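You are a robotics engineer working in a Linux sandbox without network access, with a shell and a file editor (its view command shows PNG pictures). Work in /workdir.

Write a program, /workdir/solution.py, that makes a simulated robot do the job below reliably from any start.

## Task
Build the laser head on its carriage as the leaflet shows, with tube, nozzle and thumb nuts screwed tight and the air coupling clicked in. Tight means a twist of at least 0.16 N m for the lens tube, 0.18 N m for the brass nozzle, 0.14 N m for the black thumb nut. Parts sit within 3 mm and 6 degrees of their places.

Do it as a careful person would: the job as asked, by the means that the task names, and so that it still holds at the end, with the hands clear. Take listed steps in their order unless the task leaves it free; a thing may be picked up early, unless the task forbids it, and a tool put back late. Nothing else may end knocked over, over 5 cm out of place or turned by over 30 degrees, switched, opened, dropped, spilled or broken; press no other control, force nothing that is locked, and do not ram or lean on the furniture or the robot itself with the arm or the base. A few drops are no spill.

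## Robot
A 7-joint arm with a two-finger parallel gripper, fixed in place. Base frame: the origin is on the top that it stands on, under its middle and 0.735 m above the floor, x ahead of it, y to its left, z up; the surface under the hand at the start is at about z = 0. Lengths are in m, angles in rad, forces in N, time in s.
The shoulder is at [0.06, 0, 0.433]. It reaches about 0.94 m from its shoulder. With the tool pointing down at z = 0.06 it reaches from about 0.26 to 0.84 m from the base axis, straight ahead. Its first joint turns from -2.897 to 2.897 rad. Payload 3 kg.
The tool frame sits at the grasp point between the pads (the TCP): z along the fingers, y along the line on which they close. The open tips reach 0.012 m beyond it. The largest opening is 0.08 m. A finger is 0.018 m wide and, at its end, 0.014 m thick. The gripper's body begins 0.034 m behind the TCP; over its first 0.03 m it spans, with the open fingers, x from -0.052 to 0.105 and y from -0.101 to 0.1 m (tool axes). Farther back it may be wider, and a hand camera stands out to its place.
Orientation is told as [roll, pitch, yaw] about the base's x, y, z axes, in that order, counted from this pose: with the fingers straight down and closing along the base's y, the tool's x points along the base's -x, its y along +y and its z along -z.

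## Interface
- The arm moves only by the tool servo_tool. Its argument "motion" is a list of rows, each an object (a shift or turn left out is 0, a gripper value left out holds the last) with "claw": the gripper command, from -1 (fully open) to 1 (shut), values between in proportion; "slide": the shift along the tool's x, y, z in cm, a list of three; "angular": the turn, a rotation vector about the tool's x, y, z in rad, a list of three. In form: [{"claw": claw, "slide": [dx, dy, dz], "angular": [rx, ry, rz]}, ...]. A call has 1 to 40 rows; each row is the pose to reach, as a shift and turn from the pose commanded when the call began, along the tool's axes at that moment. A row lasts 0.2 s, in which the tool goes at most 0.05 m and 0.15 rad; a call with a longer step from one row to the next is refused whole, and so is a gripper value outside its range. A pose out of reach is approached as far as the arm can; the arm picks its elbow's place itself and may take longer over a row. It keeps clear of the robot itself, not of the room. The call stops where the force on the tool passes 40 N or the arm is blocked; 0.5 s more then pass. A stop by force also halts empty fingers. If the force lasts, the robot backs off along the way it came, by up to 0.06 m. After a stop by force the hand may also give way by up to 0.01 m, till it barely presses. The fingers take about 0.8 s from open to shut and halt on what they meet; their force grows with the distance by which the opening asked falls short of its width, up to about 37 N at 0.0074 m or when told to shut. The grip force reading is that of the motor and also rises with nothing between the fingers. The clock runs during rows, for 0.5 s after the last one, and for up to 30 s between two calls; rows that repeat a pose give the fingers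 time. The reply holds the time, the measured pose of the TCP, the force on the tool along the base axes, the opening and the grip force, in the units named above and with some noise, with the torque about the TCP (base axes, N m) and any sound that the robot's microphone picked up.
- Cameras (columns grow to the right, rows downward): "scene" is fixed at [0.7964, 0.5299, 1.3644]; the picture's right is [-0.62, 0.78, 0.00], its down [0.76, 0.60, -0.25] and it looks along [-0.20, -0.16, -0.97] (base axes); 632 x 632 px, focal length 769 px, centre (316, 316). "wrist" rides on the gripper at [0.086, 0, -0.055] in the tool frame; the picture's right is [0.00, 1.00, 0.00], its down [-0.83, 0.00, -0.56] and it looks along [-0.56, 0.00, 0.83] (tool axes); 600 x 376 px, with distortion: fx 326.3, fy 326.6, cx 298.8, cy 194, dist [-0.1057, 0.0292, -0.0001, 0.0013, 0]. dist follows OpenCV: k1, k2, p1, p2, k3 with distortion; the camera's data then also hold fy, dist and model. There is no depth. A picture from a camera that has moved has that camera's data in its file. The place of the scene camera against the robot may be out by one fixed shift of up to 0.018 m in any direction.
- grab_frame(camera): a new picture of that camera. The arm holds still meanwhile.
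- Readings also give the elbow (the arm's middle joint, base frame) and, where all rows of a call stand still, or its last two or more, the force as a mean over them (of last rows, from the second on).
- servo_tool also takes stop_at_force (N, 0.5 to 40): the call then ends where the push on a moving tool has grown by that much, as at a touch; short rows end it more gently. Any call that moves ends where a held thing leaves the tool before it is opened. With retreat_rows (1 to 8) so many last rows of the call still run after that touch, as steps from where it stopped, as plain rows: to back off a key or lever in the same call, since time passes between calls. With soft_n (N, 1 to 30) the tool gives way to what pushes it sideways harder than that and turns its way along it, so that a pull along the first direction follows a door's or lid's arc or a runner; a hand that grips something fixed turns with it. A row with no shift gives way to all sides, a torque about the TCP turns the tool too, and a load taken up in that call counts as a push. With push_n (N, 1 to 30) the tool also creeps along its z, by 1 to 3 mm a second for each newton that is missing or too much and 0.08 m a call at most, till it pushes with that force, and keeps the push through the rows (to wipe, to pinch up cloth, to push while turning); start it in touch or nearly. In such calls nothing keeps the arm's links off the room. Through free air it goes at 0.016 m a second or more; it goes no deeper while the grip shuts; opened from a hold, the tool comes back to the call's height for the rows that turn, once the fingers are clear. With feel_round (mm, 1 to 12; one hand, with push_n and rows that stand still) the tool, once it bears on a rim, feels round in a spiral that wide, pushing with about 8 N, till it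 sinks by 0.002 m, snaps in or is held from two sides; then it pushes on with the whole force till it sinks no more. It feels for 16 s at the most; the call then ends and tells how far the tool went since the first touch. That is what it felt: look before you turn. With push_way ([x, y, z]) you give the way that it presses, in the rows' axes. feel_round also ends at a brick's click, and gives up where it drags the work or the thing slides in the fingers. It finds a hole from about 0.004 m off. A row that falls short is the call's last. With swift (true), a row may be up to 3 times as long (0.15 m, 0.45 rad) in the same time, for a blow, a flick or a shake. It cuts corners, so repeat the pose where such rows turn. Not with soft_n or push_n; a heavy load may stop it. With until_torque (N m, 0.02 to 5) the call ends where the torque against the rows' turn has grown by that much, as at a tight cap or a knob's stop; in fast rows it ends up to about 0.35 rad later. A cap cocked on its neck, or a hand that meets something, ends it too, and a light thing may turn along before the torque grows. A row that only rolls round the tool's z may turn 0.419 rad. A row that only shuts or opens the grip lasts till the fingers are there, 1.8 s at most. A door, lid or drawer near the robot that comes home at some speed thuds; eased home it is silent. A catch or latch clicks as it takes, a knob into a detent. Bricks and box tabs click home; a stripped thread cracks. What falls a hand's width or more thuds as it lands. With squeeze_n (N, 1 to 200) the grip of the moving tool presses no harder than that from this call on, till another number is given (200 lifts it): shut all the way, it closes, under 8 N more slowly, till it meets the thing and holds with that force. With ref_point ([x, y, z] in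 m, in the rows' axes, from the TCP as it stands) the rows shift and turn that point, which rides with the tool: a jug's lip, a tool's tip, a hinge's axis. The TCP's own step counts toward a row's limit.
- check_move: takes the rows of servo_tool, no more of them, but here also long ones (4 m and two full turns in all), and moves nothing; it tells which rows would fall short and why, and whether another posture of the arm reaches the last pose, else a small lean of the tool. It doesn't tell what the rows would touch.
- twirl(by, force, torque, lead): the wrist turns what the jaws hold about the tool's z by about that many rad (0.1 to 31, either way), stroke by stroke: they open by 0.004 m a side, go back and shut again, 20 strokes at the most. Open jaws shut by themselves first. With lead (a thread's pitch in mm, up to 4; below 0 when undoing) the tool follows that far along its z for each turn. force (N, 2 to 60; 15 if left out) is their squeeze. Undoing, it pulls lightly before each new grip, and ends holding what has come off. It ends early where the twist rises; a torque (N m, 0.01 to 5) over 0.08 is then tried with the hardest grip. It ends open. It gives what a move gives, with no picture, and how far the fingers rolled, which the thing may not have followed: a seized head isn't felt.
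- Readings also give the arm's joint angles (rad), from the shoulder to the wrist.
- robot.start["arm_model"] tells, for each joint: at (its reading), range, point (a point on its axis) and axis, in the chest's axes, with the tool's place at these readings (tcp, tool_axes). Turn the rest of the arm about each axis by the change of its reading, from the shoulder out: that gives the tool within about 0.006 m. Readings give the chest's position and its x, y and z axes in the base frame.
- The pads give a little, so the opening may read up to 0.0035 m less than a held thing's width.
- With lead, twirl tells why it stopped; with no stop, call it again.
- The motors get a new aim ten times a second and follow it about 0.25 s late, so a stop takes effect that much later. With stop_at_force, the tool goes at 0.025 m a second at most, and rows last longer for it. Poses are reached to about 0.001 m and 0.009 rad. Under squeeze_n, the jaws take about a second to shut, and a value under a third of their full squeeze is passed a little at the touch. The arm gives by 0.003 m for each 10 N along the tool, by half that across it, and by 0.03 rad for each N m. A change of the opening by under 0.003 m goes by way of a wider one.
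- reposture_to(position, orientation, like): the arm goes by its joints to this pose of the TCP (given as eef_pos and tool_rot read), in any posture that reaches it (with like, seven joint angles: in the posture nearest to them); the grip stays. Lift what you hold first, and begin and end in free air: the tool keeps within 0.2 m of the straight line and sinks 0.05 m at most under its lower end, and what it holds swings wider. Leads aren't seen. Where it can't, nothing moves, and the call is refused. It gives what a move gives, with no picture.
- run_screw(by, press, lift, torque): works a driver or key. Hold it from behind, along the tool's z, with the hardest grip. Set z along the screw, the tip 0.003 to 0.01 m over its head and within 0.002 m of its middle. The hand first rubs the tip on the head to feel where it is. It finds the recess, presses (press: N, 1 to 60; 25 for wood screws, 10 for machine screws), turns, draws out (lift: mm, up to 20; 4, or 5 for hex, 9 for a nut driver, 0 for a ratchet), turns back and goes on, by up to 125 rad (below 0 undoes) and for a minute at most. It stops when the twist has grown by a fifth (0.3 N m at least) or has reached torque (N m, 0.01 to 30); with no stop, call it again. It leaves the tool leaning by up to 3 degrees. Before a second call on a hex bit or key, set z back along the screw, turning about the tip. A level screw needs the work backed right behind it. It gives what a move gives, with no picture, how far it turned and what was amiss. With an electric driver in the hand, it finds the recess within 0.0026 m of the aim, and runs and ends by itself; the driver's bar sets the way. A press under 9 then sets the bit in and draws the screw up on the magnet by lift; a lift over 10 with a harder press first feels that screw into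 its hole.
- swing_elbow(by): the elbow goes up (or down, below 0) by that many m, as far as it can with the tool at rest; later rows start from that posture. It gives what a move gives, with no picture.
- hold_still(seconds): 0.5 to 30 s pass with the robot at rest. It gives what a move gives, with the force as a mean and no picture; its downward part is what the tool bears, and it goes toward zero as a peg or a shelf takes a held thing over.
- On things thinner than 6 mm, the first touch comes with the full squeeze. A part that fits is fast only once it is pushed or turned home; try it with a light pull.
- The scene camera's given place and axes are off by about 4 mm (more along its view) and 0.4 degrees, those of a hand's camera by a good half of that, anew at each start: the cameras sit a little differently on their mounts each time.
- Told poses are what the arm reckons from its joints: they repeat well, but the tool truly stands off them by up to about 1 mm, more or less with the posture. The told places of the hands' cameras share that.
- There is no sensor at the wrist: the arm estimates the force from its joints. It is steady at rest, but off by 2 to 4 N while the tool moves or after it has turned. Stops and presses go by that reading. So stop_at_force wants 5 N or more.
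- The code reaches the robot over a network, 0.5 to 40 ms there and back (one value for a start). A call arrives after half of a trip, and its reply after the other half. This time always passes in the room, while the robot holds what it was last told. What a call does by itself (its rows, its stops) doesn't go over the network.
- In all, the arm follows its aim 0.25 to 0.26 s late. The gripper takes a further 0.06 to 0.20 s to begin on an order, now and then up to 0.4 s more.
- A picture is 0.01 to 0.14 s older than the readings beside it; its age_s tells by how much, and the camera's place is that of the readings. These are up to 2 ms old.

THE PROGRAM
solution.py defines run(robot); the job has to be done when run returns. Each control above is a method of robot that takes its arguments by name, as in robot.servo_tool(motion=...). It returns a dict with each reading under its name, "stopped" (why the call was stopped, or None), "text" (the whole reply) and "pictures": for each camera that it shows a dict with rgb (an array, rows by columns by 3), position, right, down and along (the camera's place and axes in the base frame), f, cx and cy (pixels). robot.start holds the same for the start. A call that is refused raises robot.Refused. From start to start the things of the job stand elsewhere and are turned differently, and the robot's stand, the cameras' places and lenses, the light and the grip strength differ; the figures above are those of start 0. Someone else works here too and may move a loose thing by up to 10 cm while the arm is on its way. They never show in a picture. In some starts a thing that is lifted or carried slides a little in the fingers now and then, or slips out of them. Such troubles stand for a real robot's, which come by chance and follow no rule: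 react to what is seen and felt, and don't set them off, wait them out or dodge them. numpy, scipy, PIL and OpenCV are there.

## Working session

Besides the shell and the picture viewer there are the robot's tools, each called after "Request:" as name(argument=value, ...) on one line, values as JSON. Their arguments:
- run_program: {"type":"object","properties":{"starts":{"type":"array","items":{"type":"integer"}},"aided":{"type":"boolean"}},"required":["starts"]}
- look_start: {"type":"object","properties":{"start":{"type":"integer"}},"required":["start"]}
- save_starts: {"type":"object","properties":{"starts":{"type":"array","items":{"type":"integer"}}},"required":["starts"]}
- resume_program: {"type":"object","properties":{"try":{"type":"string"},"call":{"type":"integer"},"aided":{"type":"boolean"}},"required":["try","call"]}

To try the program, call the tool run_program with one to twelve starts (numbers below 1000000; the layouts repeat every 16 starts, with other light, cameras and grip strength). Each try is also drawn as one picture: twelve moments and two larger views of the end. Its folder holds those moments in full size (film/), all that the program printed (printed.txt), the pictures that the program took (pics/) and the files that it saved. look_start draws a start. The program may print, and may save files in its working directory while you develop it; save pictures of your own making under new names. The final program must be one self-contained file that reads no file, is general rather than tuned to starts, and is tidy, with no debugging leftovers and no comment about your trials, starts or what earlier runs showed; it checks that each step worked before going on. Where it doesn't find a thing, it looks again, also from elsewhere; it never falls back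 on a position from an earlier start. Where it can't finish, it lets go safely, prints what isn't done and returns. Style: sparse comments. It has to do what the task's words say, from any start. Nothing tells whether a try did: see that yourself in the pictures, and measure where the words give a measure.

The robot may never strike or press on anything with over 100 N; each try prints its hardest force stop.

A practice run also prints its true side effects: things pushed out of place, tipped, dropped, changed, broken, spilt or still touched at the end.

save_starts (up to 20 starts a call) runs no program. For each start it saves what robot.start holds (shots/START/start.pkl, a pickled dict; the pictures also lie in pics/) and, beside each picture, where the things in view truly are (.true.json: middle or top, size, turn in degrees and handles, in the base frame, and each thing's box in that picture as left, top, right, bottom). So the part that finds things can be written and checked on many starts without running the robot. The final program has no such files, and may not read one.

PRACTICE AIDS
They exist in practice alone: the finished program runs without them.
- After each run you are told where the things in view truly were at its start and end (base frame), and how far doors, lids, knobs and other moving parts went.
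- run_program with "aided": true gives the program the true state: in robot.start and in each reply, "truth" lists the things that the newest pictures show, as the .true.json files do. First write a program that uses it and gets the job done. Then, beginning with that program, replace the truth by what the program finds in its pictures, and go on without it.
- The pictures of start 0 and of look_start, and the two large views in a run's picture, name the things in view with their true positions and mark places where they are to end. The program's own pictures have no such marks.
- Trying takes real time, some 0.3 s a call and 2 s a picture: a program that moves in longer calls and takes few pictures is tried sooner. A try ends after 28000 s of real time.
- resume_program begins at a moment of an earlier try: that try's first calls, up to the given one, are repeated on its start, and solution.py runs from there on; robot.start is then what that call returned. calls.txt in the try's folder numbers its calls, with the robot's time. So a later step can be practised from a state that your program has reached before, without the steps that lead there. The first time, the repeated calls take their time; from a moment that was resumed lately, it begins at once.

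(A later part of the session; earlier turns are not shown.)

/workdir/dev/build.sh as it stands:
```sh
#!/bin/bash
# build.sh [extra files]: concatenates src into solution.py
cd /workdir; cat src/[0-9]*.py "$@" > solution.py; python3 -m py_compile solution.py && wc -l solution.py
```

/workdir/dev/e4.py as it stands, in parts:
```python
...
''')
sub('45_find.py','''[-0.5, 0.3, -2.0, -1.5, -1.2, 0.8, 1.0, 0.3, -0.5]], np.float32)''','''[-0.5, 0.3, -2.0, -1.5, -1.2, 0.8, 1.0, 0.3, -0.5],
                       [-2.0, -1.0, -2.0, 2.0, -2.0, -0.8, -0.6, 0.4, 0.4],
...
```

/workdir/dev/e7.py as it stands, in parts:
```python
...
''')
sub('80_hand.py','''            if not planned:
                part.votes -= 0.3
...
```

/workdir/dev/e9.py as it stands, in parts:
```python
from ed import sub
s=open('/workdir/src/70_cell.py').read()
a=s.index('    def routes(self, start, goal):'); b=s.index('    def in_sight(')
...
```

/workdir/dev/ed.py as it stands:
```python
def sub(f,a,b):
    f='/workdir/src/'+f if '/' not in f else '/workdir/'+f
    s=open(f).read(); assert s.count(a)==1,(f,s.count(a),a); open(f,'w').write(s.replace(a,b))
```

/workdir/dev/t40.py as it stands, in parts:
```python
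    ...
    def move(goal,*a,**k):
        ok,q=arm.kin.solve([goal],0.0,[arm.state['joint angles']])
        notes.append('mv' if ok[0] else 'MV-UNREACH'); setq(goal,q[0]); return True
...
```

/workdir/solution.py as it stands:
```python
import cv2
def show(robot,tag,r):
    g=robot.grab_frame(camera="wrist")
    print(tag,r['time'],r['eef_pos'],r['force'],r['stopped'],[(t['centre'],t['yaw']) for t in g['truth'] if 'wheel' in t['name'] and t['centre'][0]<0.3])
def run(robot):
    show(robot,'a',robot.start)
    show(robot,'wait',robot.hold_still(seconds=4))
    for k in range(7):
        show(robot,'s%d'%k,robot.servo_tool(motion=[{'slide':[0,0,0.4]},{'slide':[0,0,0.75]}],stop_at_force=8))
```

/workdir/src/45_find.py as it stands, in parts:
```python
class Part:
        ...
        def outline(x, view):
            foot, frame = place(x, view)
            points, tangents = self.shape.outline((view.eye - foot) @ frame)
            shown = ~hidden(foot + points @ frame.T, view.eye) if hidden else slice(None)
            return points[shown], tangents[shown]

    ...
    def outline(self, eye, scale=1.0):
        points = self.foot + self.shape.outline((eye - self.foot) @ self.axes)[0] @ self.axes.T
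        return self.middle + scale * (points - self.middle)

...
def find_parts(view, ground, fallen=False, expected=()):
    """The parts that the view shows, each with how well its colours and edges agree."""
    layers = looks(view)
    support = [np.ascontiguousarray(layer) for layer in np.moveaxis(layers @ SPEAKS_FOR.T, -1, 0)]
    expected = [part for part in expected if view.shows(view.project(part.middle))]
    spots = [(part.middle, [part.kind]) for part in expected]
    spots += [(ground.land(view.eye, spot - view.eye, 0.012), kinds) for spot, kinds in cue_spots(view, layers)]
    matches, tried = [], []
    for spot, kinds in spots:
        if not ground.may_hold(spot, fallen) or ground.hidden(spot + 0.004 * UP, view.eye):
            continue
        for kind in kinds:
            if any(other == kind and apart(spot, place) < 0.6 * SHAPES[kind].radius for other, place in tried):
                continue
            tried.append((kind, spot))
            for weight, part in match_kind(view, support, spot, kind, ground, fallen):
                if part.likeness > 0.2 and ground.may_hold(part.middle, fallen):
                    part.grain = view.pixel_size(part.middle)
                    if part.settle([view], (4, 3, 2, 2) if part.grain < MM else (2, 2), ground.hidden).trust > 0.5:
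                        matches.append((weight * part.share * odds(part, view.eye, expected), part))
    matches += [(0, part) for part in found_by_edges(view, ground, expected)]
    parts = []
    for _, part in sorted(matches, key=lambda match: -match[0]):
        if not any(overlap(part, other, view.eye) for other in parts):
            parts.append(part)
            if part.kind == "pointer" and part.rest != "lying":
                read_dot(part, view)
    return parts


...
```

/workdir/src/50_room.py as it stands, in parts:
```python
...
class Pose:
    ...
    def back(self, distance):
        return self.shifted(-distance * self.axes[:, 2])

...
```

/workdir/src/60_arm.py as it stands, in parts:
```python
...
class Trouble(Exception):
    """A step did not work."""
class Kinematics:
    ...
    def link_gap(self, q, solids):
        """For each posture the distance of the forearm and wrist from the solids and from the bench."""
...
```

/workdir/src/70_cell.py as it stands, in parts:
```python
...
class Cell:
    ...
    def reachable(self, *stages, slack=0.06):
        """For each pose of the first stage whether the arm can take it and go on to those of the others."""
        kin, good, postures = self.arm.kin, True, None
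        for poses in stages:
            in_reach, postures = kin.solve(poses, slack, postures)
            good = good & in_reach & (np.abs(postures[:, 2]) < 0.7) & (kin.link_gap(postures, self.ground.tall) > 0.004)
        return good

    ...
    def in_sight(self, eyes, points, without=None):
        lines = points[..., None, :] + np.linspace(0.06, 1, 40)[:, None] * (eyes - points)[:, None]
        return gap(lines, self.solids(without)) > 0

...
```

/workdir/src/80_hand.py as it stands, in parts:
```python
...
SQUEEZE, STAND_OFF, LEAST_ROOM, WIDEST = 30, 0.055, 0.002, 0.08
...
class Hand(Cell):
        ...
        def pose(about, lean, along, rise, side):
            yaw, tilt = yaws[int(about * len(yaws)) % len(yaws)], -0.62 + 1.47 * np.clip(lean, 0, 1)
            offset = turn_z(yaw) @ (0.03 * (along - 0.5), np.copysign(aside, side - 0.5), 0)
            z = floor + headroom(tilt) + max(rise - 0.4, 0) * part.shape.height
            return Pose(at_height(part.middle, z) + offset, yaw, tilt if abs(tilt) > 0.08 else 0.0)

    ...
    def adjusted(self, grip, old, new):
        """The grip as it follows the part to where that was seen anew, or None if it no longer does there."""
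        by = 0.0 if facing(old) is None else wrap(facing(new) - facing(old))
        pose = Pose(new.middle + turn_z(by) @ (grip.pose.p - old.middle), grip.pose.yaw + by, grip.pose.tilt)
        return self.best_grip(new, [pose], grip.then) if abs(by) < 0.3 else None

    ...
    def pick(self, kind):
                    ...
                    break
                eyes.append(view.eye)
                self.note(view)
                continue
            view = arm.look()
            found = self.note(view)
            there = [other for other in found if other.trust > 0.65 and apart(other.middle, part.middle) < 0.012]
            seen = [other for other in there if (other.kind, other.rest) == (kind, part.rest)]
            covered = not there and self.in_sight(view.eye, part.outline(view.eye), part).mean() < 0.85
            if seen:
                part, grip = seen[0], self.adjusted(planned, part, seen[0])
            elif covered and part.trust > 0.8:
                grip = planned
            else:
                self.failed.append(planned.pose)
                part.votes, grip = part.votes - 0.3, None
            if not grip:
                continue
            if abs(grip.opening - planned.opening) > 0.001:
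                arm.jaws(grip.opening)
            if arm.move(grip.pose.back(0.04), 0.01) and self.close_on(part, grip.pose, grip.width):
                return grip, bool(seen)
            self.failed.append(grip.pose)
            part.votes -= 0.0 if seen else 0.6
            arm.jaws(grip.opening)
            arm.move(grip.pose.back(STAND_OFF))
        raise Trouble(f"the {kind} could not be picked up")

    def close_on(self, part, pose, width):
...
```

```bash
cd /workdir/dev; cat > p1.py <<'EOF'
from ed import sub
sub('45_find.py','''sorted(matches, key=lambda match: -match[0]):''','''sorted(matches, key=lambda match: (match[1].trust < 0.65, -match[0])):''')
EOF
python p1.py; rm p1.py; sed -i '/^job=offline(.runs\/039_start1001.,0); g=job.ground/,$d' t48.py; python t48.py; grep -n "spacer\|!" ../runs/039_start1001/log.txt | cut -c1-200 | sed -n 1,40p
```

```text
1001 27 elev 76 [('spacer', 't0.88 along -0.2 side 1.1')]
1001 78 elev 21 [('spacer', 't0.79 along -1.4 side 0.1'), ('spacer', 't0.54 along 26.8 side -0.2')]
1001 87 elev 20 [('spacer', 't0.81 along -2.1 side 0.1')]
1001 92 elev 61 [('spacer', 't0.91 along -1.0 side 0.3')]
1001 137 elev 61 [('spacer', 't0.84 along -0.9 side 0.6')]
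1001 146 elev 51 [('spacer', 't0.84 along -1.2 side -0.0')]
1001 150 elev 38 [('spacer', 't0.90 along -1.3 side -0.3')]
1004 23 elev 28 [('wheel', 't0.67 along 0.6 side 0.9')]
1004 35 elev 68 [('wheel', 't1.02 along -1.8 side 0.2')]
1004 112 elev 20 [('wheel', 't1.15 along -1.7 side 0.8')]
10:  saw nozzle(0.444 0.441 t1.14 v0.59) wheel(0.278 0.233 t1.15 v0.60) nut(0.332 0.386 t1.04 v0.49) ring(0.585 0.330 t1.04 v0.49) coupling(0.539 0.370 t1.12 v0.57) wheel(0.528 0.216 t0.69 v0.14) whee
11:  saw nozzle(0.443 0.441 t1.19 v1.23) tube(0.358 0.470 t1.06 v0.51) wheel(0.211 0.386 t1.10 v0.55) nut(0.332 0.385 t1.16 v1.09) coupling(0.539 0.369 t1.11 v1.14) slide/inverted(0.490 0.590 t0.52 v-
13:  saw wheel(0.211 0.386 t1.19 v1.19) wheel(0.277 0.233 t1.12 v1.50) nut(0.333 0.386 t1.10 v1.50) pointer(0.454 0.240 t0.71 v0.29) spacer(0.200 0.100 t0.98 v0.85)
16:  saw tube(0.358 0.471 t1.03 v1.50) wheel(0.211 0.387 t1.04 v1.50) nut(0.114 0.395 t1.09 v0.54) nut(0.333 0.386 t0.96 v1.50) wheel(0.383 0.390 t0.52 v-0.03) nut/inverted(0.320 0.339 t0.50 v-0.05) s
28:  saw pointer(0.453 0.240 t0.55 v0.30) spacer(0.343 -0.060 t0.80 v0.25)
41:  saw nut(0.115 0.395 t1.16 v1.15) wheel(0.212 0.387 t1.10 v1.50) wheel(0.280 0.230 t0.64 v1.50) wheel(0.252 0.270 t0.50 v-0.05) spacer(0.288 0.248 t0.57 v0.02)
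50:  saw wheel(0.210 0.392 t0.78 v1.50) wheel(0.279 0.244 t0.73 v0.18) nut(0.114 0.397 t0.73 v1.33) spacer(0.199 0.101 t1.13 v1.43) wheel(0.068 0.065 t0.57 v0.02) wheel(0.099 -0.013 t0.58 v0.03) wheel
71:MAP [0.384  0.2932 0.    ] 225.0854655796951 [ 0.0005 -0.0008 -0.0015  0.0007 -0.0042  0.0005] True nozzle(0.443 0.441 t1.18 v1.50) nut(0.333 0.386 t0.96 v1.50) coupling(0.541 0.370 t1.02 v1.50) tu
72:STEP left spacer call 58
73:  grip spacer [ 0.3444 -0.0606  0.0172] upright tw 72 tilt -0.62 open 0.028 then -0.62
78:  #63 picture wrist left spacer
79:  saw tube(0.324 0.247 t0.53 v-0.02) wheel(0.208 0.403 t0.88 v0.33) wheel(0.472 -0.078 t0.60 v0.05) wheel(0.280 0.253 t0.64 v0.09) coupling(0.203 0.639 t0.52 v-0.03) spacer(0.199 0.100 t0.78 v1.50)
83:  grip spacer [ 0.3438 -0.0614  0.0172] upright tw 36 tilt -0.62 open 0.028 then -0.62
87:  #70 picture wrist left spacer
88:  saw pointer(0.517 0.336 t1.02 v0.47) pointer(0.453 0.240 t0.97 v0.72) pointer(0.486 0.289 t0.81 v0.26) wheel(0.784 0.506 t0.55 v0.00) spacer(0.423 0.240 t0.82 v0.27) ring(0.596 0.346 t0.53 v-0.02
92:TOOK spacer [ 0.3434 -0.061   0.005 ] [ 7.1286 -0.      9.778 ] open 0.0149 [('spacer', [0.2, 0.101, 0.005], 0, -36.0), ('spacer', [0.345, -0.061, 0.005], 0, 142.0)]
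93:PUT spacer -0.62
106:  grip spacer [0.199  0.101  0.0159] upright tw 144 tilt -0.35 open 0.028 then -0.35
109:  #88 picture wrist left spacer
110:  saw pointer/lying(0.272 0.048 t0.69 v0.14) wheel/lying(0.036 0.100 t0.62 v0.07) spacer(0.199 0.100 t0.86 v1.50) spacer/lying(-0.212 0.319 t0.72 v0.17) spacer(0.019 -0.115 t0.58 v0.03) spacer/lyi
114:TOOK spacer [0.1992 0.1    0.005 ] [ 3.6742  0.     10.7943] open 0.0149 [('spacer', [0.2, 0.1, 0.005], 0, -36.0), ('spacer', [0.191, 0.313, 0.005], 0, -51.0)]
115:PUT spacer -0.35
122:  grip spacer [0.0233 0.3563 0.0137] upright tw 144 tilt 0.00 open 0.028 then 0.00
124:  #99 picture wrist left spacer
125:  saw nut(0.115 0.395 t0.84 v1.50) spacer(0.025 0.354 t1.16 v1.11)
129:TOOK spacer [0.0249 0.3539 0.005 ] [ 0.1689 -0.      8.5   ] open 0.0149 [('spacer', [0.026, 0.355, 0.005], 0, 23.0), ('spacer', [0.191, 0.313, 0.005], 0, -51.0)]
132:  #105 picture wrist left spacer
133:HOLD spacer [0.7 0.6 0. ] 0.51 true [(array([1.1, 0. , 0.4]), 0)]
136:IN left spacer [  0.3  -0.3 -33.9] 0.034
138:FAST left spacer True
145:FOOT left spacer 0.0
146:STEP right spacer call 114
147:  grip spacer [0.1929 0.3138 0.0137] upright tw 149 tilt 0.00 open 0.028 then 0.00
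150:  #117 picture wrist right spacer
151:  saw wheel(0.211 0.386 t1.23 v1.50) wheel(0.278 0.233 t1.34 v1.50) nut(0.115 0.394 t1.27 v1.50) spacer(0.191 0.312 t1.17 v1.12)
155:TOOK spacer [0.1914 0.3121 0.005 ] [-0.1243 -0.      8.9001] open 0.0151 [('spacer', [0.387, 0.345, 0.039], 0, -22.0), ('spacer', [0.192, 0.312, 0.005], 0, -50.0)]
158:  #123 picture wrist right spacer
159:HOLD spacer [ 0.6  0.8 -0. ] 0.46 true [(array([1.1, 0.7, 0.2]), 0)]
162:IN right spacer [  0.   -0.2 -34.1] 0.034
164:FAST right spacer True
```

```bash
cd /workdir/runs/038_start1004; ls; head -3 calls.txt | cut -c1-250; grep -n -i "stop\|force" calls.txt | grep -v stop_at_force | head -10 | cut -c1-250; wc -l calls.txt; cat printed.txt | cut -c1-300
```

```text
calls.txt
film
film.png
pics
printed.txt
solution.py
1 3.8 s reposture_to
2 5.1 s servo_tool
3 5.1 s grab_frame
354 calls.txt
Stopped: the wheel could not be picked up. Not fitted: right wheel, left thumb nut, right thumb nut, air coupling, pointer, mirror slide, lens tube, lens, seal ring, nozzle.
```

```bash
cd /workdir/dev; cat > p1.py <<'EOF'
from ed import sub
sub('80_hand.py','''            covered = not there and self.in_sight(view.eye, part.outline(view.eye), part).mean() < 0.85
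            if seen:
                part, grip = seen[0], self.adjusted(planned, part, seen[0])
            elif covered and part.trust > 0.8:
''','''            grazing = planned.pose.tilt < -0.45 and part.votes > 0.12
            covered = self.in_sight(view.eye, part.outline(view.eye), part).mean() < 0.85
            if seen:
                part, grip = seen[0], self.adjusted(planned, part, seen[0])
            elif (grazing or covered) and not there and part.trust > 0.8:
''')
sub('80_hand.py','''            arm.move(grip.pose.back(STAND_OFF))
        raise Trouble(f"the {kind} could not be picked up")''','''            arm.move(grip.pose.back(STAND_OFF))
        self.failed, self.barred = [], []
        raise Trouble(f"the {kind} could not be picked up")''')
sub('70_cell.py','''            good = good & in_reach & (np.abs(postures[:, 2]) < 0.7) & (kin.link_gap(postures, self.ground.tall) > 0.004)''',
'''            good &= in_reach & (np.abs(postures[:, 2]) < 0.7) & (kin.link_gap(postures, self.ground.tall) > 0.004)''')
EOF
python p1.py; rm p1.py; cd ..; sed -i 's/^CAP=135/CAP=700/' dev/dbg.py; awk 'length>120{print FILENAME": "FNR}' src/*.py; cd dev; time python t40.py 200 231 | cut -c1-200; cat sum.sh
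```

```text
32 min share 0.76
(205, 0.86, [0.4, -0.28, 2.35], False, 4, [], [0.4713, 0.115, 0.3135]) 0.005
(209, 0.78, [0.47, 0.22, 0.0], False, 4, [], [0.2746, 0.4, 0.3573]) 0.01
(210, 0.94, [0.28, 0.48, 3.93], True, 4, ['mv', 'mv'], [0.6338, 0.2232, 0.2654]) 0.005
(212, 0.97, [0.48, 0.19, 3.15], True, 4, ['mv', 'mv'], [0.4778, -0.1181, 0.2999]) 0.001
(217, 0.96, [0.38, 0.31, 3.92], True, 4, ['mv', 'mv'], [0.4851, 0.0092, 0.304]) 0.005
(222, 0.93, [0.53, 0.14, 3.15], True, 4, ['mv', 'mv'], [0.4486, -0.1344, 0.3732]) 0.001
#!/bin/bash
cd /workdir; for d in runs/$1_*; do echo "${d#runs/} n=$(grep -cE '^FOOT' $d/log.txt) foot[$(grep -E '^FOOT' $d/log.txt | awk '{printf "%s ",$NF}')] $(grep -E '^(  !|  REF|TAKEBACK|FAST.*False)|passed its limit|blocked' $d/log.txt | cut -c1-50 | tr '\n' '|' | cut -c1-${2:-400}) puts=$(grep -c ^PUT $d/log.txt) $(grep 'STEP left spacer' $d/log.txt | cut -c17-)"; done
real	0m18.120s
user	0m34.055s
sys	0m0.411s
```

```bash
cd /workdir; dev/build.sh dev/dbg.py dev/main.py
```

```text
2102 solution.py
```

Request:
run_program(starts=[1001,1006,1007,1008,1009,1010,1011,1017])

```text
start 1001: the program ran to its end; ended at 1250 s after 454 calls; force stops 0; side effects: none; picture: runs/042_start1001/film.png
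truly, at the start (base frame, m): blue mirror slide middle [0.49, 0.593, 0.018], turned -31.0 degrees; red dot pointer middle [0.454, 0.241, 0.017], turned -132.0 degrees; mounted lens middle [0.599, 0.526, 0.008], turned -92.0 degrees; red seal ring middle [0.585, 0.33, 0.004], turned -11.0 degrees; steel spacer middle [0.2, 0.101, 0.005], turned -36.0 degrees; white guide wheel middle [0.278, 0.234, 0.006], turned -121.0 degrees; steel spacer middle [0.345, -0.06, 0.005], turned 142.0 degrees; white guide wheel middle [0.212, 0.388, 0.006], turned -57.0 degrees; air coupling middle [0.54, 0.37, 0.015], turned -45.0 degrees; lens tube middle [0.359, 0.472, 0.018], turned 125.0 degrees; brass nozzle middle [0.444, 0.442, 0.021], turned 9.0 degrees; black thumb nut middle [0.115, 0.396, 0.007], turned -115.0 degrees; black thumb nut middle [0.333, 0.387, 0.007], turned -147.0 degrees
truly, at the end (base frame, m): blue mirror slide middle [0.434, 0.307, 0.06], turned -135.0 degrees; red dot pointer middle [0.381, 0.235, 0.059], turned -132.0 degrees; white guide wheel middle [0.388, 0.345, 0.05], turned -76.0 degrees; white guide wheel middle [0.334, 0.292, 0.05], turned -74.0 degrees; air coupling middle [0.363, 0.254, 0.065], turned -44.0 degrees; lens tube middle [0.403, 0.276, 0.078], turned -121.0 degrees; brass nozzle middle [0.403, 0.276, 0.11], turned 131.0 degrees; black thumb nut middle [0.334, 0.291, 0.062], turned -30.0 degrees; black thumb nut middle [0.387, 0.345, 0.062], turned -100.0 degrees; leaflet middle [0.552, 0.088, 0.133], turned -135.0 degrees

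start 1006: the program ran to its end; ended at 1049 s after 331 calls; force stops 0; side effects: none; picture: runs/042_start1006/film.png
truly, at the start (base frame, m): blue mirror slide middle [0.395, 0.12, 0.018], turned -179.0 degrees; red dot pointer middle [0.359, 0.115, 0.017], turned 98.0 degrees; mounted lens middle [0.679, 0.23, 0.008], turned 7.0 degrees; red seal ring middle [0.652, 0.313, 0.004], turned 45.0 degrees; steel spacer middle [0.289, 0.292, 0.005], turned -50.0 degrees; white guide wheel middle [0.444, 0.295, 0.006], turned -61.0 degrees; steel spacer middle [0.415, 0.065, 0.005], turned 4.0 degrees; white guide wheel middle [0.655, 0.177, 0.006], turned 92.0 degrees; air coupling middle [0.407, 0.372, 0.015], turned -108.0 degrees; lens tube middle [0.894, 0.063, 0.018], turned 151.0 degrees; brass nozzle middle [0.696, 0.034, 0.021], turned 89.0 degrees; black thumb nut middle [0.237, 0.175, 0.007], turned 41.0 degrees; black thumb nut middle [0.418, 0.189, 0.007], turned 155.0 degrees
truly, at the end (base frame, m): blue mirror slide middle [0.574, 0.11, 0.06], turned 180.0 degrees; red dot pointer middle [0.486, 0.097, 0.059], turned 73.0 degrees; white guide wheel middle [0.568, 0.17, 0.05], turned -74.0 degrees; white guide wheel middle [0.492, 0.17, 0.05], turned 92.0 degrees; air coupling middle [0.486, 0.123, 0.065], turned -136.0 degrees; lens tube middle [0.53, 0.11, 0.078], turned -53.0 degrees; brass nozzle middle [0.53, 0.11, 0.11], turned 65.0 degrees; black thumb nut middle [0.492, 0.17, 0.062], turned 108.0 degrees; black thumb nut middle [0.568, 0.17, 0.062], turned -68.0 degrees; leaflet middle [0.446, -0.1, 0.133], turned 178.0 degrees; drilled block middle [0.31, 0.04, 0.008], turned 180.0 degrees

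start 1007: the program ran to its end; ended at 1029 s after 311 calls; force stops 0; side effects: none; picture: runs/042_start1007/film.png
truly, at the start (base frame, m): blue mirror slide middle [0.738, 0.323, 0.018], turned 88.0 degrees; red dot pointer middle [0.513, 0.093, 0.017], turned -69.0 degrees; mounted lens middle [0.581, 0.116, 0.008], turned -64.0 degrees; red seal ring middle [0.747, 0.138, 0.004], turned 96.0 degrees; steel spacer middle [0.241, 0.094, 0.005], turned 99.0 degrees; white guide wheel middle [0.384, 0.376, 0.006], turned 95.0 degrees; steel spacer middle [0.399, 0.111, 0.005], turned -56.0 degrees; white guide wheel middle [0.413, 0.304, 0.006], turned -129.0 degrees; air coupling middle [0.457, 0.219, 0.023], turned 104.0 degrees; lens tube middle [0.622, 0.453, 0.018], turned -65.0 degrees; brass nozzle middle [0.6, 0.349, 0.021], turned -71.0 degrees; black thumb nut middle [0.439, 0.47, 0.007], turned -140.0 degrees; black thumb nut middle [0.492, 0.433, 0.007], turned -174.0 degrees; drilled block middle [0.31, 0.14, 0.008], turned 180.0 degrees
truly, at the end (base frame, m): blue mirror slide middle [0.574, 0.21, 0.06], turned 180.0 degrees; red dot pointer middle [0.486, 0.197, 0.059], turned -70.0 degrees; white guide wheel middle [0.492, 0.27, 0.05], turned 71.0 degrees; white guide wheel middle [0.568, 0.27, 0.05], turned 159.0 degrees; air coupling middle [0.486, 0.223, 0.065], turned 112.0 degrees; lens tube middle [0.53, 0.21, 0.078], turned -14.0 degrees; brass nozzle middle [0.53, 0.21, 0.11], turned 95.0 degrees; black thumb nut middle [0.492, 0.27, 0.062], turned -55.0 degrees; black thumb nut middle [0.568, 0.27, 0.062], turned 56.0 degrees; leaflet middle [0.454, -0.056, 0.133], turned 179.0 degrees; drilled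 block middle [0.31, 0.14, 0.008], turned 180.0 degrees

start 1008: the program ran to its end; ended at 1179 s after 339 calls; force stops 0; side effects: none; picture: runs/042_start1008/film.png
truly, at the start (base frame, m): blue mirror slide middle [0.863, 0.255, 0.018], turned 167.0 degrees; red dot pointer middle [0.336, 0.062, 0.017], turned -136.0 degrees; mounted lens middle [0.581, 0.026, 0.008], turned -67.0 degrees; red seal ring middle [0.719, 0.129, 0.004], turned -10.0 degrees; steel spacer middle [0.361, 0.235, 0.005], turned -43.0 degrees; white guide wheel middle [0.457, 0.327, 0.006], turned -147.0 degrees; steel spacer middle [0.299, 0.364, 0.005], turned 93.0 degrees; white guide wheel middle [0.296, -0.068, 0.006], turned -62.0 degrees; lens tube middle [0.73, 0.033, 0.018], turned 34.0 degrees; brass nozzle middle [0.652, 0.178, 0.021], turned 165.0 degrees; black thumb nut middle [0.471, 0.012, 0.007], turned -43.0 degrees; black thumb nut middle [0.205, 0.382, 0.007], turned 122.0 degrees
truly, at the end (base frame, m): blue mirror slide middle [0.524, 0.11, 0.06], turned 179.0 degrees; red dot pointer middle [0.436, 0.097, 0.059], turned -98.0 degrees; white guide wheel middle [0.518, 0.17, 0.05], turned 117.0 degrees; white guide wheel middle [0.442, 0.17, 0.05], turned -49.0 degrees; air coupling middle [0.436, 0.123, 0.065], turned 142.0 degrees; lens tube middle [0.48, 0.11, 0.078], turned -165.0 degrees; brass nozzle middle [0.48, 0.11, 0.11], turned -116.0 degrees; black thumb nut middle [0.518, 0.17, 0.062], turned 20.0 degrees; black thumb nut middle [0.442, 0.17, 0.062], turned -106.0 degrees; leaflet middle [0.577, -0.154, 0.133], turned -177.0 degrees; drilled block middle [0.26, 0.04, 0.008], turned 180.0 degrees

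start 1009: the program ran to its end; ended at 1153 s after 372 calls; force stops 0; side effects: none; picture: runs/042_start1009/film.png
truly, at the start (base frame, m): blue mirror slide middle [0.089, 0.31, 0.018], turned 82.0 degrees; red dot pointer middle [0.694, 0.038, 0.017], turned -20.0 degrees; mounted lens middle [0.244, 0.337, 0.008], turned 52.0 degrees; red seal ring middle [0.362, 0.301, 0.004], turned 40.0 degrees; steel spacer middle [0.775, 0.334, 0.005], turned 164.0 degrees; white guide wheel middle [0.632, 0.19, 0.006], turned 83.0 degrees; steel spacer middle [0.465, 0.092, 0.005], turned -115.0 degrees; white guide wheel middle [0.45, 0.341, 0.006], turned -28.0 degrees; air coupling middle [0.576, 0.213, 0.015], turned -78.0 degrees; lens tube middle [0.646, 0.247, 0.018], turned 115.0 degrees; brass nozzle middle [0.256, 0.002, 0.021], turned -42.0 degrees; black thumb nut middle [0.708, 0.232, 0.007], turned -21.0 degrees; black thumb nut middle [0.564, 0.061, 0.007], turned -29.0 degrees; leaflet middle [0.401, 0.485, 0.133], turned 1.0 degrees; drilled block middle [0.69, 0.31, 0.008], turned 0.0 degrees
truly, at the end (base frame, m): blue mirror slide middle [0.426, 0.24, 0.06], turned 0.0 degrees; red dot pointer middle [0.514, 0.253, 0.059], turned -34.0 degrees; white guide wheel middle [0.432, 0.18, 0.05], turned 72.0 degrees; white guide wheel middle [0.508, 0.18, 0.05], turned -48.0 degrees; air coupling middle [0.514, 0.227, 0.065], turned -76.0 degrees; lens tube middle [0.47, 0.24, 0.078], turned 137.0 degrees; brass nozzle middle [0.47, 0.24, 0.11], turned 135.0 degrees; black thumb nut middle [0.508, 0.18, 0.062], turned 126.0 degrees; black thumb nut middle [0.432, 0.18, 0.062], turned 68.0 degrees; leaflet middle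 [0.401, 0.485, 0.133], turned 1.0 degrees; drilled block middle [0.69, 0.31, 0.008], turned 0.0 degrees

start 1010: the program ran to its end; ended at 986 s after 297 calls; force stops 0; side effects: none; picture: runs/042_start1010/film.png
truly, at the start (base frame, m): blue mirror slide middle [0.324, 0.727, 0.018], turned 98.0 degrees; red dot pointer middle [0.085, 0.277, 0.017], turned -129.0 degrees; mounted lens middle [0.245, 0.61, 0.008], turned 8.0 degrees; red seal ring middle [0.517, 0.553, 0.004], turned 92.0 degrees; steel spacer middle [0.154, 0.368, 0.005], turned 147.0 degrees; white guide wheel middle [0.012, 0.485, 0.006], turned 87.0 degrees; steel spacer middle [0.275, 0.307, 0.005], turned -71.0 degrees; white guide wheel middle [0.312, 0.629, 0.006], turned 158.0 degrees; air coupling middle [0.356, 0.379, 0.015], turned -166.0 degrees; lens tube middle [0.36, 0.667, 0.018], turned 142.0 degrees; brass nozzle middle [0.373, 0.57, 0.021], turned 154.0 degrees; black thumb nut middle [0.209, 0.383, 0.007], turned -91.0 degrees; black thumb nut middle [0.251, 0.146, 0.007], turned -20.0 degrees; drilled block middle [0.191, 0.248, 0.008], turned -135.0 degrees
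truly, at the end (base frame, m): blue mirror slide middle [0.328, 0.484, 0.06], turned -136.0 degrees; red dot pointer middle [0.275, 0.413, 0.059], turned 165.0 degrees; white guide wheel middle [0.228, 0.468, 0.05], turned 60.0 degrees; white guide wheel middle [0.281, 0.522, 0.05], turned 166.0 degrees; air coupling middle [0.256, 0.431, 0.065], turned -159.0 degrees; lens tube middle [0.297, 0.453, 0.078], turned 142.0 degrees; brass nozzle middle [0.297, 0.453, 0.11], turned 125.0 degrees; black thumb nut middle [0.281, 0.522, 0.062], turned -92.0 degrees; black thumb nut middle [0.228, 0.468, 0.062], turned -162.0 degrees; leaflet middle [0.534, 0.342, 0.133], turned -137.0 degrees; drilled block middle [0.191, 0.248, 0.008], turned -135.0 degrees

start 1011: the program ran to its end; ended at 1094 s after 337 calls; force stops 0; side effects: none; picture: runs/042_start1011/film.png
truly, at the start (base frame, m): blue mirror slide middle [0.715, -0.404, 0.018], turned -121.0 degrees; red dot pointer middle [0.487, 0.059, 0.017], turned 69.0 degrees; mounted lens middle [0.396, -0.406, 0.008], turned -147.0 degrees; red seal ring middle [0.73, -0.463, 0.004], turned 101.0 degrees; steel spacer middle [0.425, -0.19, 0.005], turned 94.0 degrees; white guide wheel middle [0.358, -0.329, 0.006], turned -61.0 degrees; steel spacer middle [0.327, -0.225, 0.005], turned 44.0 degrees; white guide wheel middle [0.697, -0.313, 0.006], turned -37.0 degrees; air coupling middle [0.147, -0.19, 0.015], turned 10.0 degrees; lens tube middle [0.553, -0.34, 0.018], turned -140.0 degrees; brass nozzle middle [0.613, -0.149, 0.021], turned 173.0 degrees; black thumb nut middle [0.283, -0.273, 0.007], turned -6.0 degrees; black thumb nut middle [0.368, -0.148, 0.007], turned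 -124.0 degrees; drilled block middle [0.247, -0.191, 0.008], turned 135.0 degrees; leaflet middle [0.281, -0.481, 0.133], turned 134.0 degrees
truly, at the end (base frame, m): blue mirror slide middle [0.483, -0.328, 0.06], turned 135.0 degrees; red dot pointer middle [0.412, -0.275, 0.059], turned 9.0 degrees; white guide wheel middle [0.522, -0.281, 0.05], turned -49.0 degrees; white guide wheel middle [0.468, -0.228, 0.05], turned -38.0 degrees; air coupling middle [0.431, -0.257, 0.065], turned 48.0 degrees; lens tube middle [0.453, -0.297, 0.078], turned 19.0 degrees; brass nozzle middle [0.453, -0.297, 0.11], turned -78.0 degrees; black thumb nut middle [0.468, -0.228, 0.062], turned 154.0 degrees; black thumb nut middle [0.522, -0.281, 0.062], turned -81.0 degrees; leaflet middle [0.281, -0.481, 0.133], turned 134.0 degrees; drilled block middle [0.247, -0.191, 0.008], turned 135.0 degrees

start 1017: the program ran to its end; ended at 1849 s after 521 calls; force stops 0; side effects: none; picture: runs/042_start1017/film.png
truly, at the start (base frame, m): blue mirror slide middle [0.49, 0.593, 0.018], turned -31.0 degrees; red dot pointer middle [0.454, 0.24, 0.017], turned -132.0 degrees; mounted lens middle [0.599, 0.525, 0.008], turned -92.0 degrees; red seal ring middle [0.586, 0.33, 0.004], turned -11.0 degrees; steel spacer middle [0.2, 0.101, 0.005], turned -36.0 degrees; white guide wheel middle [0.278, 0.234, 0.006], turned -121.0 degrees; white guide wheel middle [0.212, 0.388, 0.006], turned -57.0 degrees; air coupling middle [0.54, 0.37, 0.015], turned -45.0 degrees; lens tube middle [0.359, 0.472, 0.018], turned 125.0 degrees; brass nozzle middle [0.444, 0.442, 0.021], turned 9.0 degrees; black thumb nut middle [0.115, 0.396, 0.007],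 turned -115.0 degrees; black thumb nut middle [0.334, 0.387, 0.007], turned -147.0 degrees
truly, at the end (base frame, m): blue mirror slide middle [0.434, 0.306, 0.06], turned -135.0 degrees; red dot pointer middle [0.381, 0.236, 0.059], turned -132.0 degrees; steel spacer middle [0.388, 0.345, 0.039], turned -20.0 degrees; white guide wheel middle [0.388, 0.345, 0.05], turned -76.0 degrees; steel spacer middle [0.334, 0.291, 0.039], turned -57.0 degrees; white guide wheel middle [0.334, 0.292, 0.05], turned -75.0 degrees; air coupling middle [0.363, 0.254, 0.065], turned 52.0 degrees; lens tube middle [0.403, 0.276, 0.078], turned -121.0 degrees; brass nozzle middle [0.403, 0.276, 0.11], turned 30.0 degrees; black thumb nut middle [0.334, 0.291, 0.062], turned -76.0 degrees; black thumb nut middle [0.387, 0.345, 0.062], turned -98.0 degrees; leaflet middle [0.552, 0.087, 0.133], turned -135.0 degrees; drilled block middle [0.297, 0.071, 0.008], turned -135.0 degrees
```

```bash
cd /workdir; dev/sum.sh 042 600; grep -c leant runs/042_*/log.txt; cp -r src bak/src_0120
```

```text
042_start1001 n=13 foot[0.0 0.0 -0.6 -0.4 0.1 0.1 0.4 0.1 -0.0 0.3 0.0 0.1 -0.3 ]   ! travel Trouble a move ended early (the held th|  ! check_fingers Dropped the spacer left the fing|  ! put_down Dropped the spacer left the fingers|  REFUSED reposture_to {'position': [-0.2898842706|  REFUSED reposture_to {'position': [-0.2898842706|  REFUSED reposture_to {'position': [-0.2898842706|  REFUSED reposture_to {'position': [-0.2898842706|  REFUSED reposture_to {'position': [-0.2362617544|  REFUSED reposture_to {'position': [-0.2032818935|  REFUSED reposture_to {'position': [-0.2898842706|  REFUSED reposture_to {'position': [-0.2360478599|  REFUSED reposture_to {'position': [-0.2 puts=5  call 21
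042_start1006 n=14 foot[-0.3 0.2 -0.4 -0.6 0.1 -0.1 0.2 -0.0 6.6 -0.2 0.3 0.0 0.1 -0.3 ]   ! travel Trouble a move ended early (the held th|  ! check_fingers Dropped the nut left the fingers|  ! insert Dropped the nut left the fingers| puts=2  call 23
042_start1007 n=13 foot[0.9 0.8 0.4 0.0 1.0 1.0 1.0 0.7 0.8 0.9 0.7 1.0 0.5 ]  puts=2  call 20
042_start1008 n=13 foot[0.4 0.3 -0.4 -0.2 0.5 0.6 0.7 0.2 0.4 0.4 0.4 0.6 0.2 ]   ! insert Trouble the mirror slide did not go in| puts=4  call 24
042_start1009 n=13 foot[0.3 0.3 -0.4 -0.4 0.4 0.4 0.3 0.4 -0.0 0.5 0.4 0.7 -0.0 ]  puts=2  call 72
042_start1010 n=13 foot[0.6 0.4 -0.2 -0.1 0.6 0.6 0.6 0.5 0.5 0.9 0.6 0.7 0.2 ]  puts=1  call 17
042_start1011 n=13 foot[0.5 0.7 0.0 0.1 0.7 0.8 0.7 0.5 0.6 0.7 0.7 0.9 0.4 ]  puts=3  call 15
042_start1017 n=16 foot[0.4 0.2 -0.3 -0.1 0.5 -11.5 -11.5 0.2 0.5 0.5 0.2 0.2 0.6 0.6 0.6 0.2 ] FAST right thumb nut False|TAKEBACK right thumb nut 0.044000000000000004|TAKEBACK right thumb nut 0.05569999999999999|  REFUSED reposture_to {'position': [0.24461744657|  REFUSED reposture_to {'position': [0.24461744657|  REFUSED reposture_to {'position': [0.24461744657|  REFUSED reposture_to {'position': [-0.2730458401|  REFUSED reposture_to {'position': [-0.2730458401|  REFUSED reposture_to {'position': [-0.2730458401|  REFUSED reposture_to {'position': [-0.2730458401|  REFUSED reposture_to {'position': [-0.2721303410|  REFUSED reposture_to {'position': [-0.2638045592|  REFUSED reposture_to  puts=5  call 20
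runs/042_start1001/log.txt:0
runs/042_start1006/log.txt:0
runs/042_start1007/log.txt:0
runs/042_start1008/log.txt:0
runs/042_start1009/log.txt:0
runs/042_start1010/log.txt:0
runs/042_start1011/log.txt:0
runs/042_start1017/log.txt:0
```

```bash
cd /workdir/runs; grep -vE '^  #[0-9]+ (servo|repos)' 042_start1017/log.txt | sed -n '/STEP right thumb nut/,/STEP air coupling/p' | cut -c1-260 | head -70
```

```text
STEP right thumb nut call 148
  grip nut [0.1143 0.3954 0.0145] upright tw 14 tilt 0.00 open 0.036 then 0.00
  #151 picture wrist right thumb nut
  saw nut(0.114 0.396 t1.28 v1.50)
TOOK nut [0.1138 0.3956 0.0065] [-0.049   0.      8.2999] open 0.0231 []
  #157 picture wrist right thumb nut
HOLD nut [-1.   0.4 -0. ] 0.51 true []
IN right thumb nut [ -0.2  -0.2 -61.9] 0.062
  #160 twirl 0 {'by': 31, 'lead': 1.0, 'force': 15, 'torque': 0.25200000000000006} 490.2 [0.3338, 0.2913, 0.0732] [0.002, 0.005, -1.897] F [0.3, -3.3, 5.0] o 0.0374 0.0 q [0.6, -0.2, 2.5, 1.1, 0.1, 1.9] ['fingers rolled: 20.769', 'strokes: 7']
  #162 twirl 0 {'by': 31, 'lead': 1.0, 'force': 28, 'torque': 0.25200000000000006} 552.0 [0.3339, 0.2912, 0.0702] [0.002, 0.005, -1.909] F [1.9, -3.7, 6.5] o 0.0361 0.1 q [0.6, -0.2, 2.5, 1.1, 0.1, 1.9] ['fingers rolled: 15.708', 'strokes: 6']
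  #164 twirl 0 {'by': 31, 'lead': 1.0, 'force': 28, 'torque': 0.25200000000000006} 614.6 [0.3328, 0.2898, 0.0701] [-0.007, -0.003, -2.327] F [0.8, -2.2, 7.0] o 0.0367 0.1 q [0.9, -0.8, 2.5, 1.6, 0.6, 2.1] ['fingers rolled: 6.318', 'strokes: 8']
  #166 twirl 0 {'by': 31, 'lead': 1.0, 'force': 28, 'torque': 0.22400000000000003} 643.4 [0.3328, 0.2898, 0.0699] [-0.009, 0.002, -2.341] F [1.7, -2.5, 6.0] o 0.0227 29.7 q [0.9, -0.8, 2.5, 1.6, 0.6, 2.1] ['fingers rolled: 0.035', 'strokes: 5', 'stopped: the a
  #169 twirl 0 {'by': 31, 'lead': 1.0, 'force': 28, 'torque': 0.196} 675.1 [0.3327, 0.2897, 0.0696] [-0.009, 0.003, -2.346] F [-1.2, -3.1, 5.1] o 0.0227 29.8 q [0.9, -0.8, 2.5, 1.6, 0.6, 2.1] ['fingers rolled: 0.035', 'strokes: 5', 'stopped: the arm has no roo
  #172 twirl 0 {'by': 31, 'lead': 1.0, 'force': 28, 'torque': 0.196} 708.1 [0.3326, 0.2898, 0.069] [-0.011, 0.007, -2.351] F [0.8, -3.5, 6.2] o 0.0227 29.7 q [0.9, -0.8, 2.5, 1.6, 0.6, 2.1] ['fingers rolled: 0.035', 'strokes: 5', 'stopped: the arm has no room 
FAST right thumb nut False
FOOT right thumb nut -11.5
FOOT right thumb nut -11.5
TAKEBACK right thumb nut 0.044000000000000004
FOOT right thumb nut 0.2
TAKEBACK right thumb nut 0.05569999999999999
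TOOK nut [0.3331 0.291  0.0622] [-0.2868 -0.      7.8   ] open 0.023 []
  #207 twirl 0 {'by': -31, 'lead': -1.0, 'force': 40} 826.2 [0.3338, 0.2912, 0.0717] [0.009, 0.0, -1.281] F [-1.5, 1.4, 0.9] o 0.0367 0.1 q [0.6, 0.4, 2.5, -1.3, 0.2, -3.2] ['fingers rolled: -13.806', 'strokes: 6']
  #210 twirl 0 {'by': -31, 'lead': -1.0, 'force': 40} 901.4 [0.3339, 0.2911, 0.0748] [0.007, 0.009, -1.285] F [2.1, 0.1, -2.1] o 0.0357 0.1 q [0.7, 0.5, 2.5, -1.4, 0.3, -3.2] ['fingers rolled: -15.708', 'strokes: 6']
  #213 twirl 0 {'by': -31, 'lead': -1.0, 'force': 40} 946.8 [0.3346, 0.2905, 0.0824] [0.004, 0.004, -1.292] F [-0.9, -0.9, 0.5] o 0.0226 30.2 q [0.6, 0.6, 2.5, -1.3, 0.3, -3.2] ['fingers rolled: -9.425', 'strokes: 4', 'stopped: it has come off its thread and i
PUT nut 0.0
  grip nut [0.2356 0.3993 0.0145] upright tw -78 tilt 0.00 open 0.036 then 0.00
  #222 picture wrist right thumb nut
  saw nut(0.234 0.399 t1.10 v1.05) nut(0.350 0.472 t0.69 v0.14) spacer/lying(0.275 0.297 t0.52 v-0.03) spacer/lying(0.341 0.366 t0.52 v-0.03)
TOOK nut [0.2338 0.3994 0.0065] [-0.2363  0.      8.099 ] open 0.0227 []
  #228 picture wrist right thumb nut
HOLD nut [-1.5  0.6 -0. ] 0.54 true []
IN right thumb nut [ -0.2   0.4 -61.7] 0.062
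  #231 twirl 0 {'by': 31, 'lead': 1.0, 'force': 15, 'torque': 0.25200000000000006} 1047.0 [0.3339, 0.291, 0.0717] [-0.003, 0.002, -1.899] F [0.3, -2.8, 5.7] o 0.0359 0.1 q [0.6, -0.2, 2.5, 1.1, 0.1, 1.9] ['fingers rolled: 20.769', 'strokes: 7']
  #233 twirl 0 {'by': 31, 'lead': 1.0, 'force': 28, 'torque': 0.25200000000000006} 1106.8 [0.3338, 0.2907, 0.0701] [-0.005, 0.009, -1.91] F [0.6, -4.5, 4.7] o 0.0357 0.1 q [0.6, -0.2, 2.5, 1.1, 0.1, 1.9] ['fingers rolled: 15.708', 'strokes: 6']
  #235 twirl 0 {'by': 31, 'lead': 1.0, 'force': 28, 'torque': 0.25200000000000006} 1167.6 [0.3339, 0.2907, 0.0694] [0.002, -0.002, -2.304] F [1.6, -2.6, 4.6] o 0.0361 0.0 q [0.9, -0.8, 2.5, 1.6, 0.6, 2.1] ['fingers rolled: 9.442', 'strokes: 7']
  #237 twirl 0 {'by': 31, 'lead': 1.0, 'force': 28, 'torque': 0.25200000000000006} 1189.4 [0.333, 0.2907, 0.0692] [0.0, 0.0, 0.458] F [-0.4, -2.5, 1.5] o 0.0367 0.1 q [0.7, -0.6, 2.5, 1.4, 0.4, -0.7] ['fingers rolled: 0.297', 'strokes: 2', 'stopped: the twist 
FAST right thumb nut True
FOOT right thumb nut 0.5
STEP air coupling call 243
```

```bash
cd /workdir/runs; grep -vE '^  #[0-9]+ (servo|repos)' 042_start1001/log.txt | sed -n '/STEP left spacer/,/STEP right spacer/p' | cut -c1-230 | grep -v REFUSED | head -70
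```

```text
STEP left spacer call 21
  grip spacer [0.2003 0.1012 0.0159] upright tw 168 tilt -0.35 open 0.028 then -0.35
  #24 picture wrist left spacer
  saw spacer(0.200 0.100 t0.88 v1.22) spacer(-0.290 0.239 t0.77 v0.22) spacer(-0.277 0.262 t0.69 v0.14) spacer(0.107 -0.322 t0.57 v0.02) spacer(0.040 -0.105 t0.50 v-0.05)
TOOK spacer [0.1995 0.1001 0.005 ] [ 3.5261 -0.     10.104 ] open 0.0151 []
PUT spacer -0.35
  ! travel Trouble a move ended early (the held thing left the tool; the commanded pose is now the measured one)
  ! check_fingers Dropped the spacer left the fingers
  ! put_down Dropped the spacer left the fingers
  grip spacer [ 0.3441 -0.0598  0.0172] upright tw 36 tilt -0.62 open 0.028 then -0.62
  #38 picture wrist left spacer
  saw pointer(0.518 0.338 t0.96 v0.41) pointer(0.455 0.242 t0.99 v0.91) pointer(0.491 0.296 t0.78 v0.23) spacer(0.472 -0.083 t0.65 v0.10) spacer(0.426 0.242 t0.65 v0.10) spacer(0.343 -0.061 t0.80 v0.57) lens/lying(0.559 0.403 t0.6
TOOK spacer [ 0.3435 -0.0608  0.005 ] [ 7.5313 -0.      9.6136] open 0.0149 []
PUT spacer -0.62
  grip spacer [0.194  0.3153 0.0137] upright tw 137 tilt 0.00 open 0.028 then 0.00
  #55 picture wrist left spacer
  saw wheel(0.211 0.386 t1.19 v1.50) wheel(0.278 0.233 t1.25 v1.50) nut(0.115 0.395 t1.27 v1.25) spacer(0.193 0.314 t1.11 v1.06)
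TOOK spacer [0.1933 0.3136 0.005 ] [-0.499  -0.      8.8995] open 0.0151 []
  #61 picture wrist left spacer
HOLD spacer [-0.4  0.5 -0. ] 0.46 true []
IN left spacer [ -0.3  -0.  -33.9] 0.034
FAST left spacer True
FOOT left spacer 0.0
STEP right spacer call 71
```

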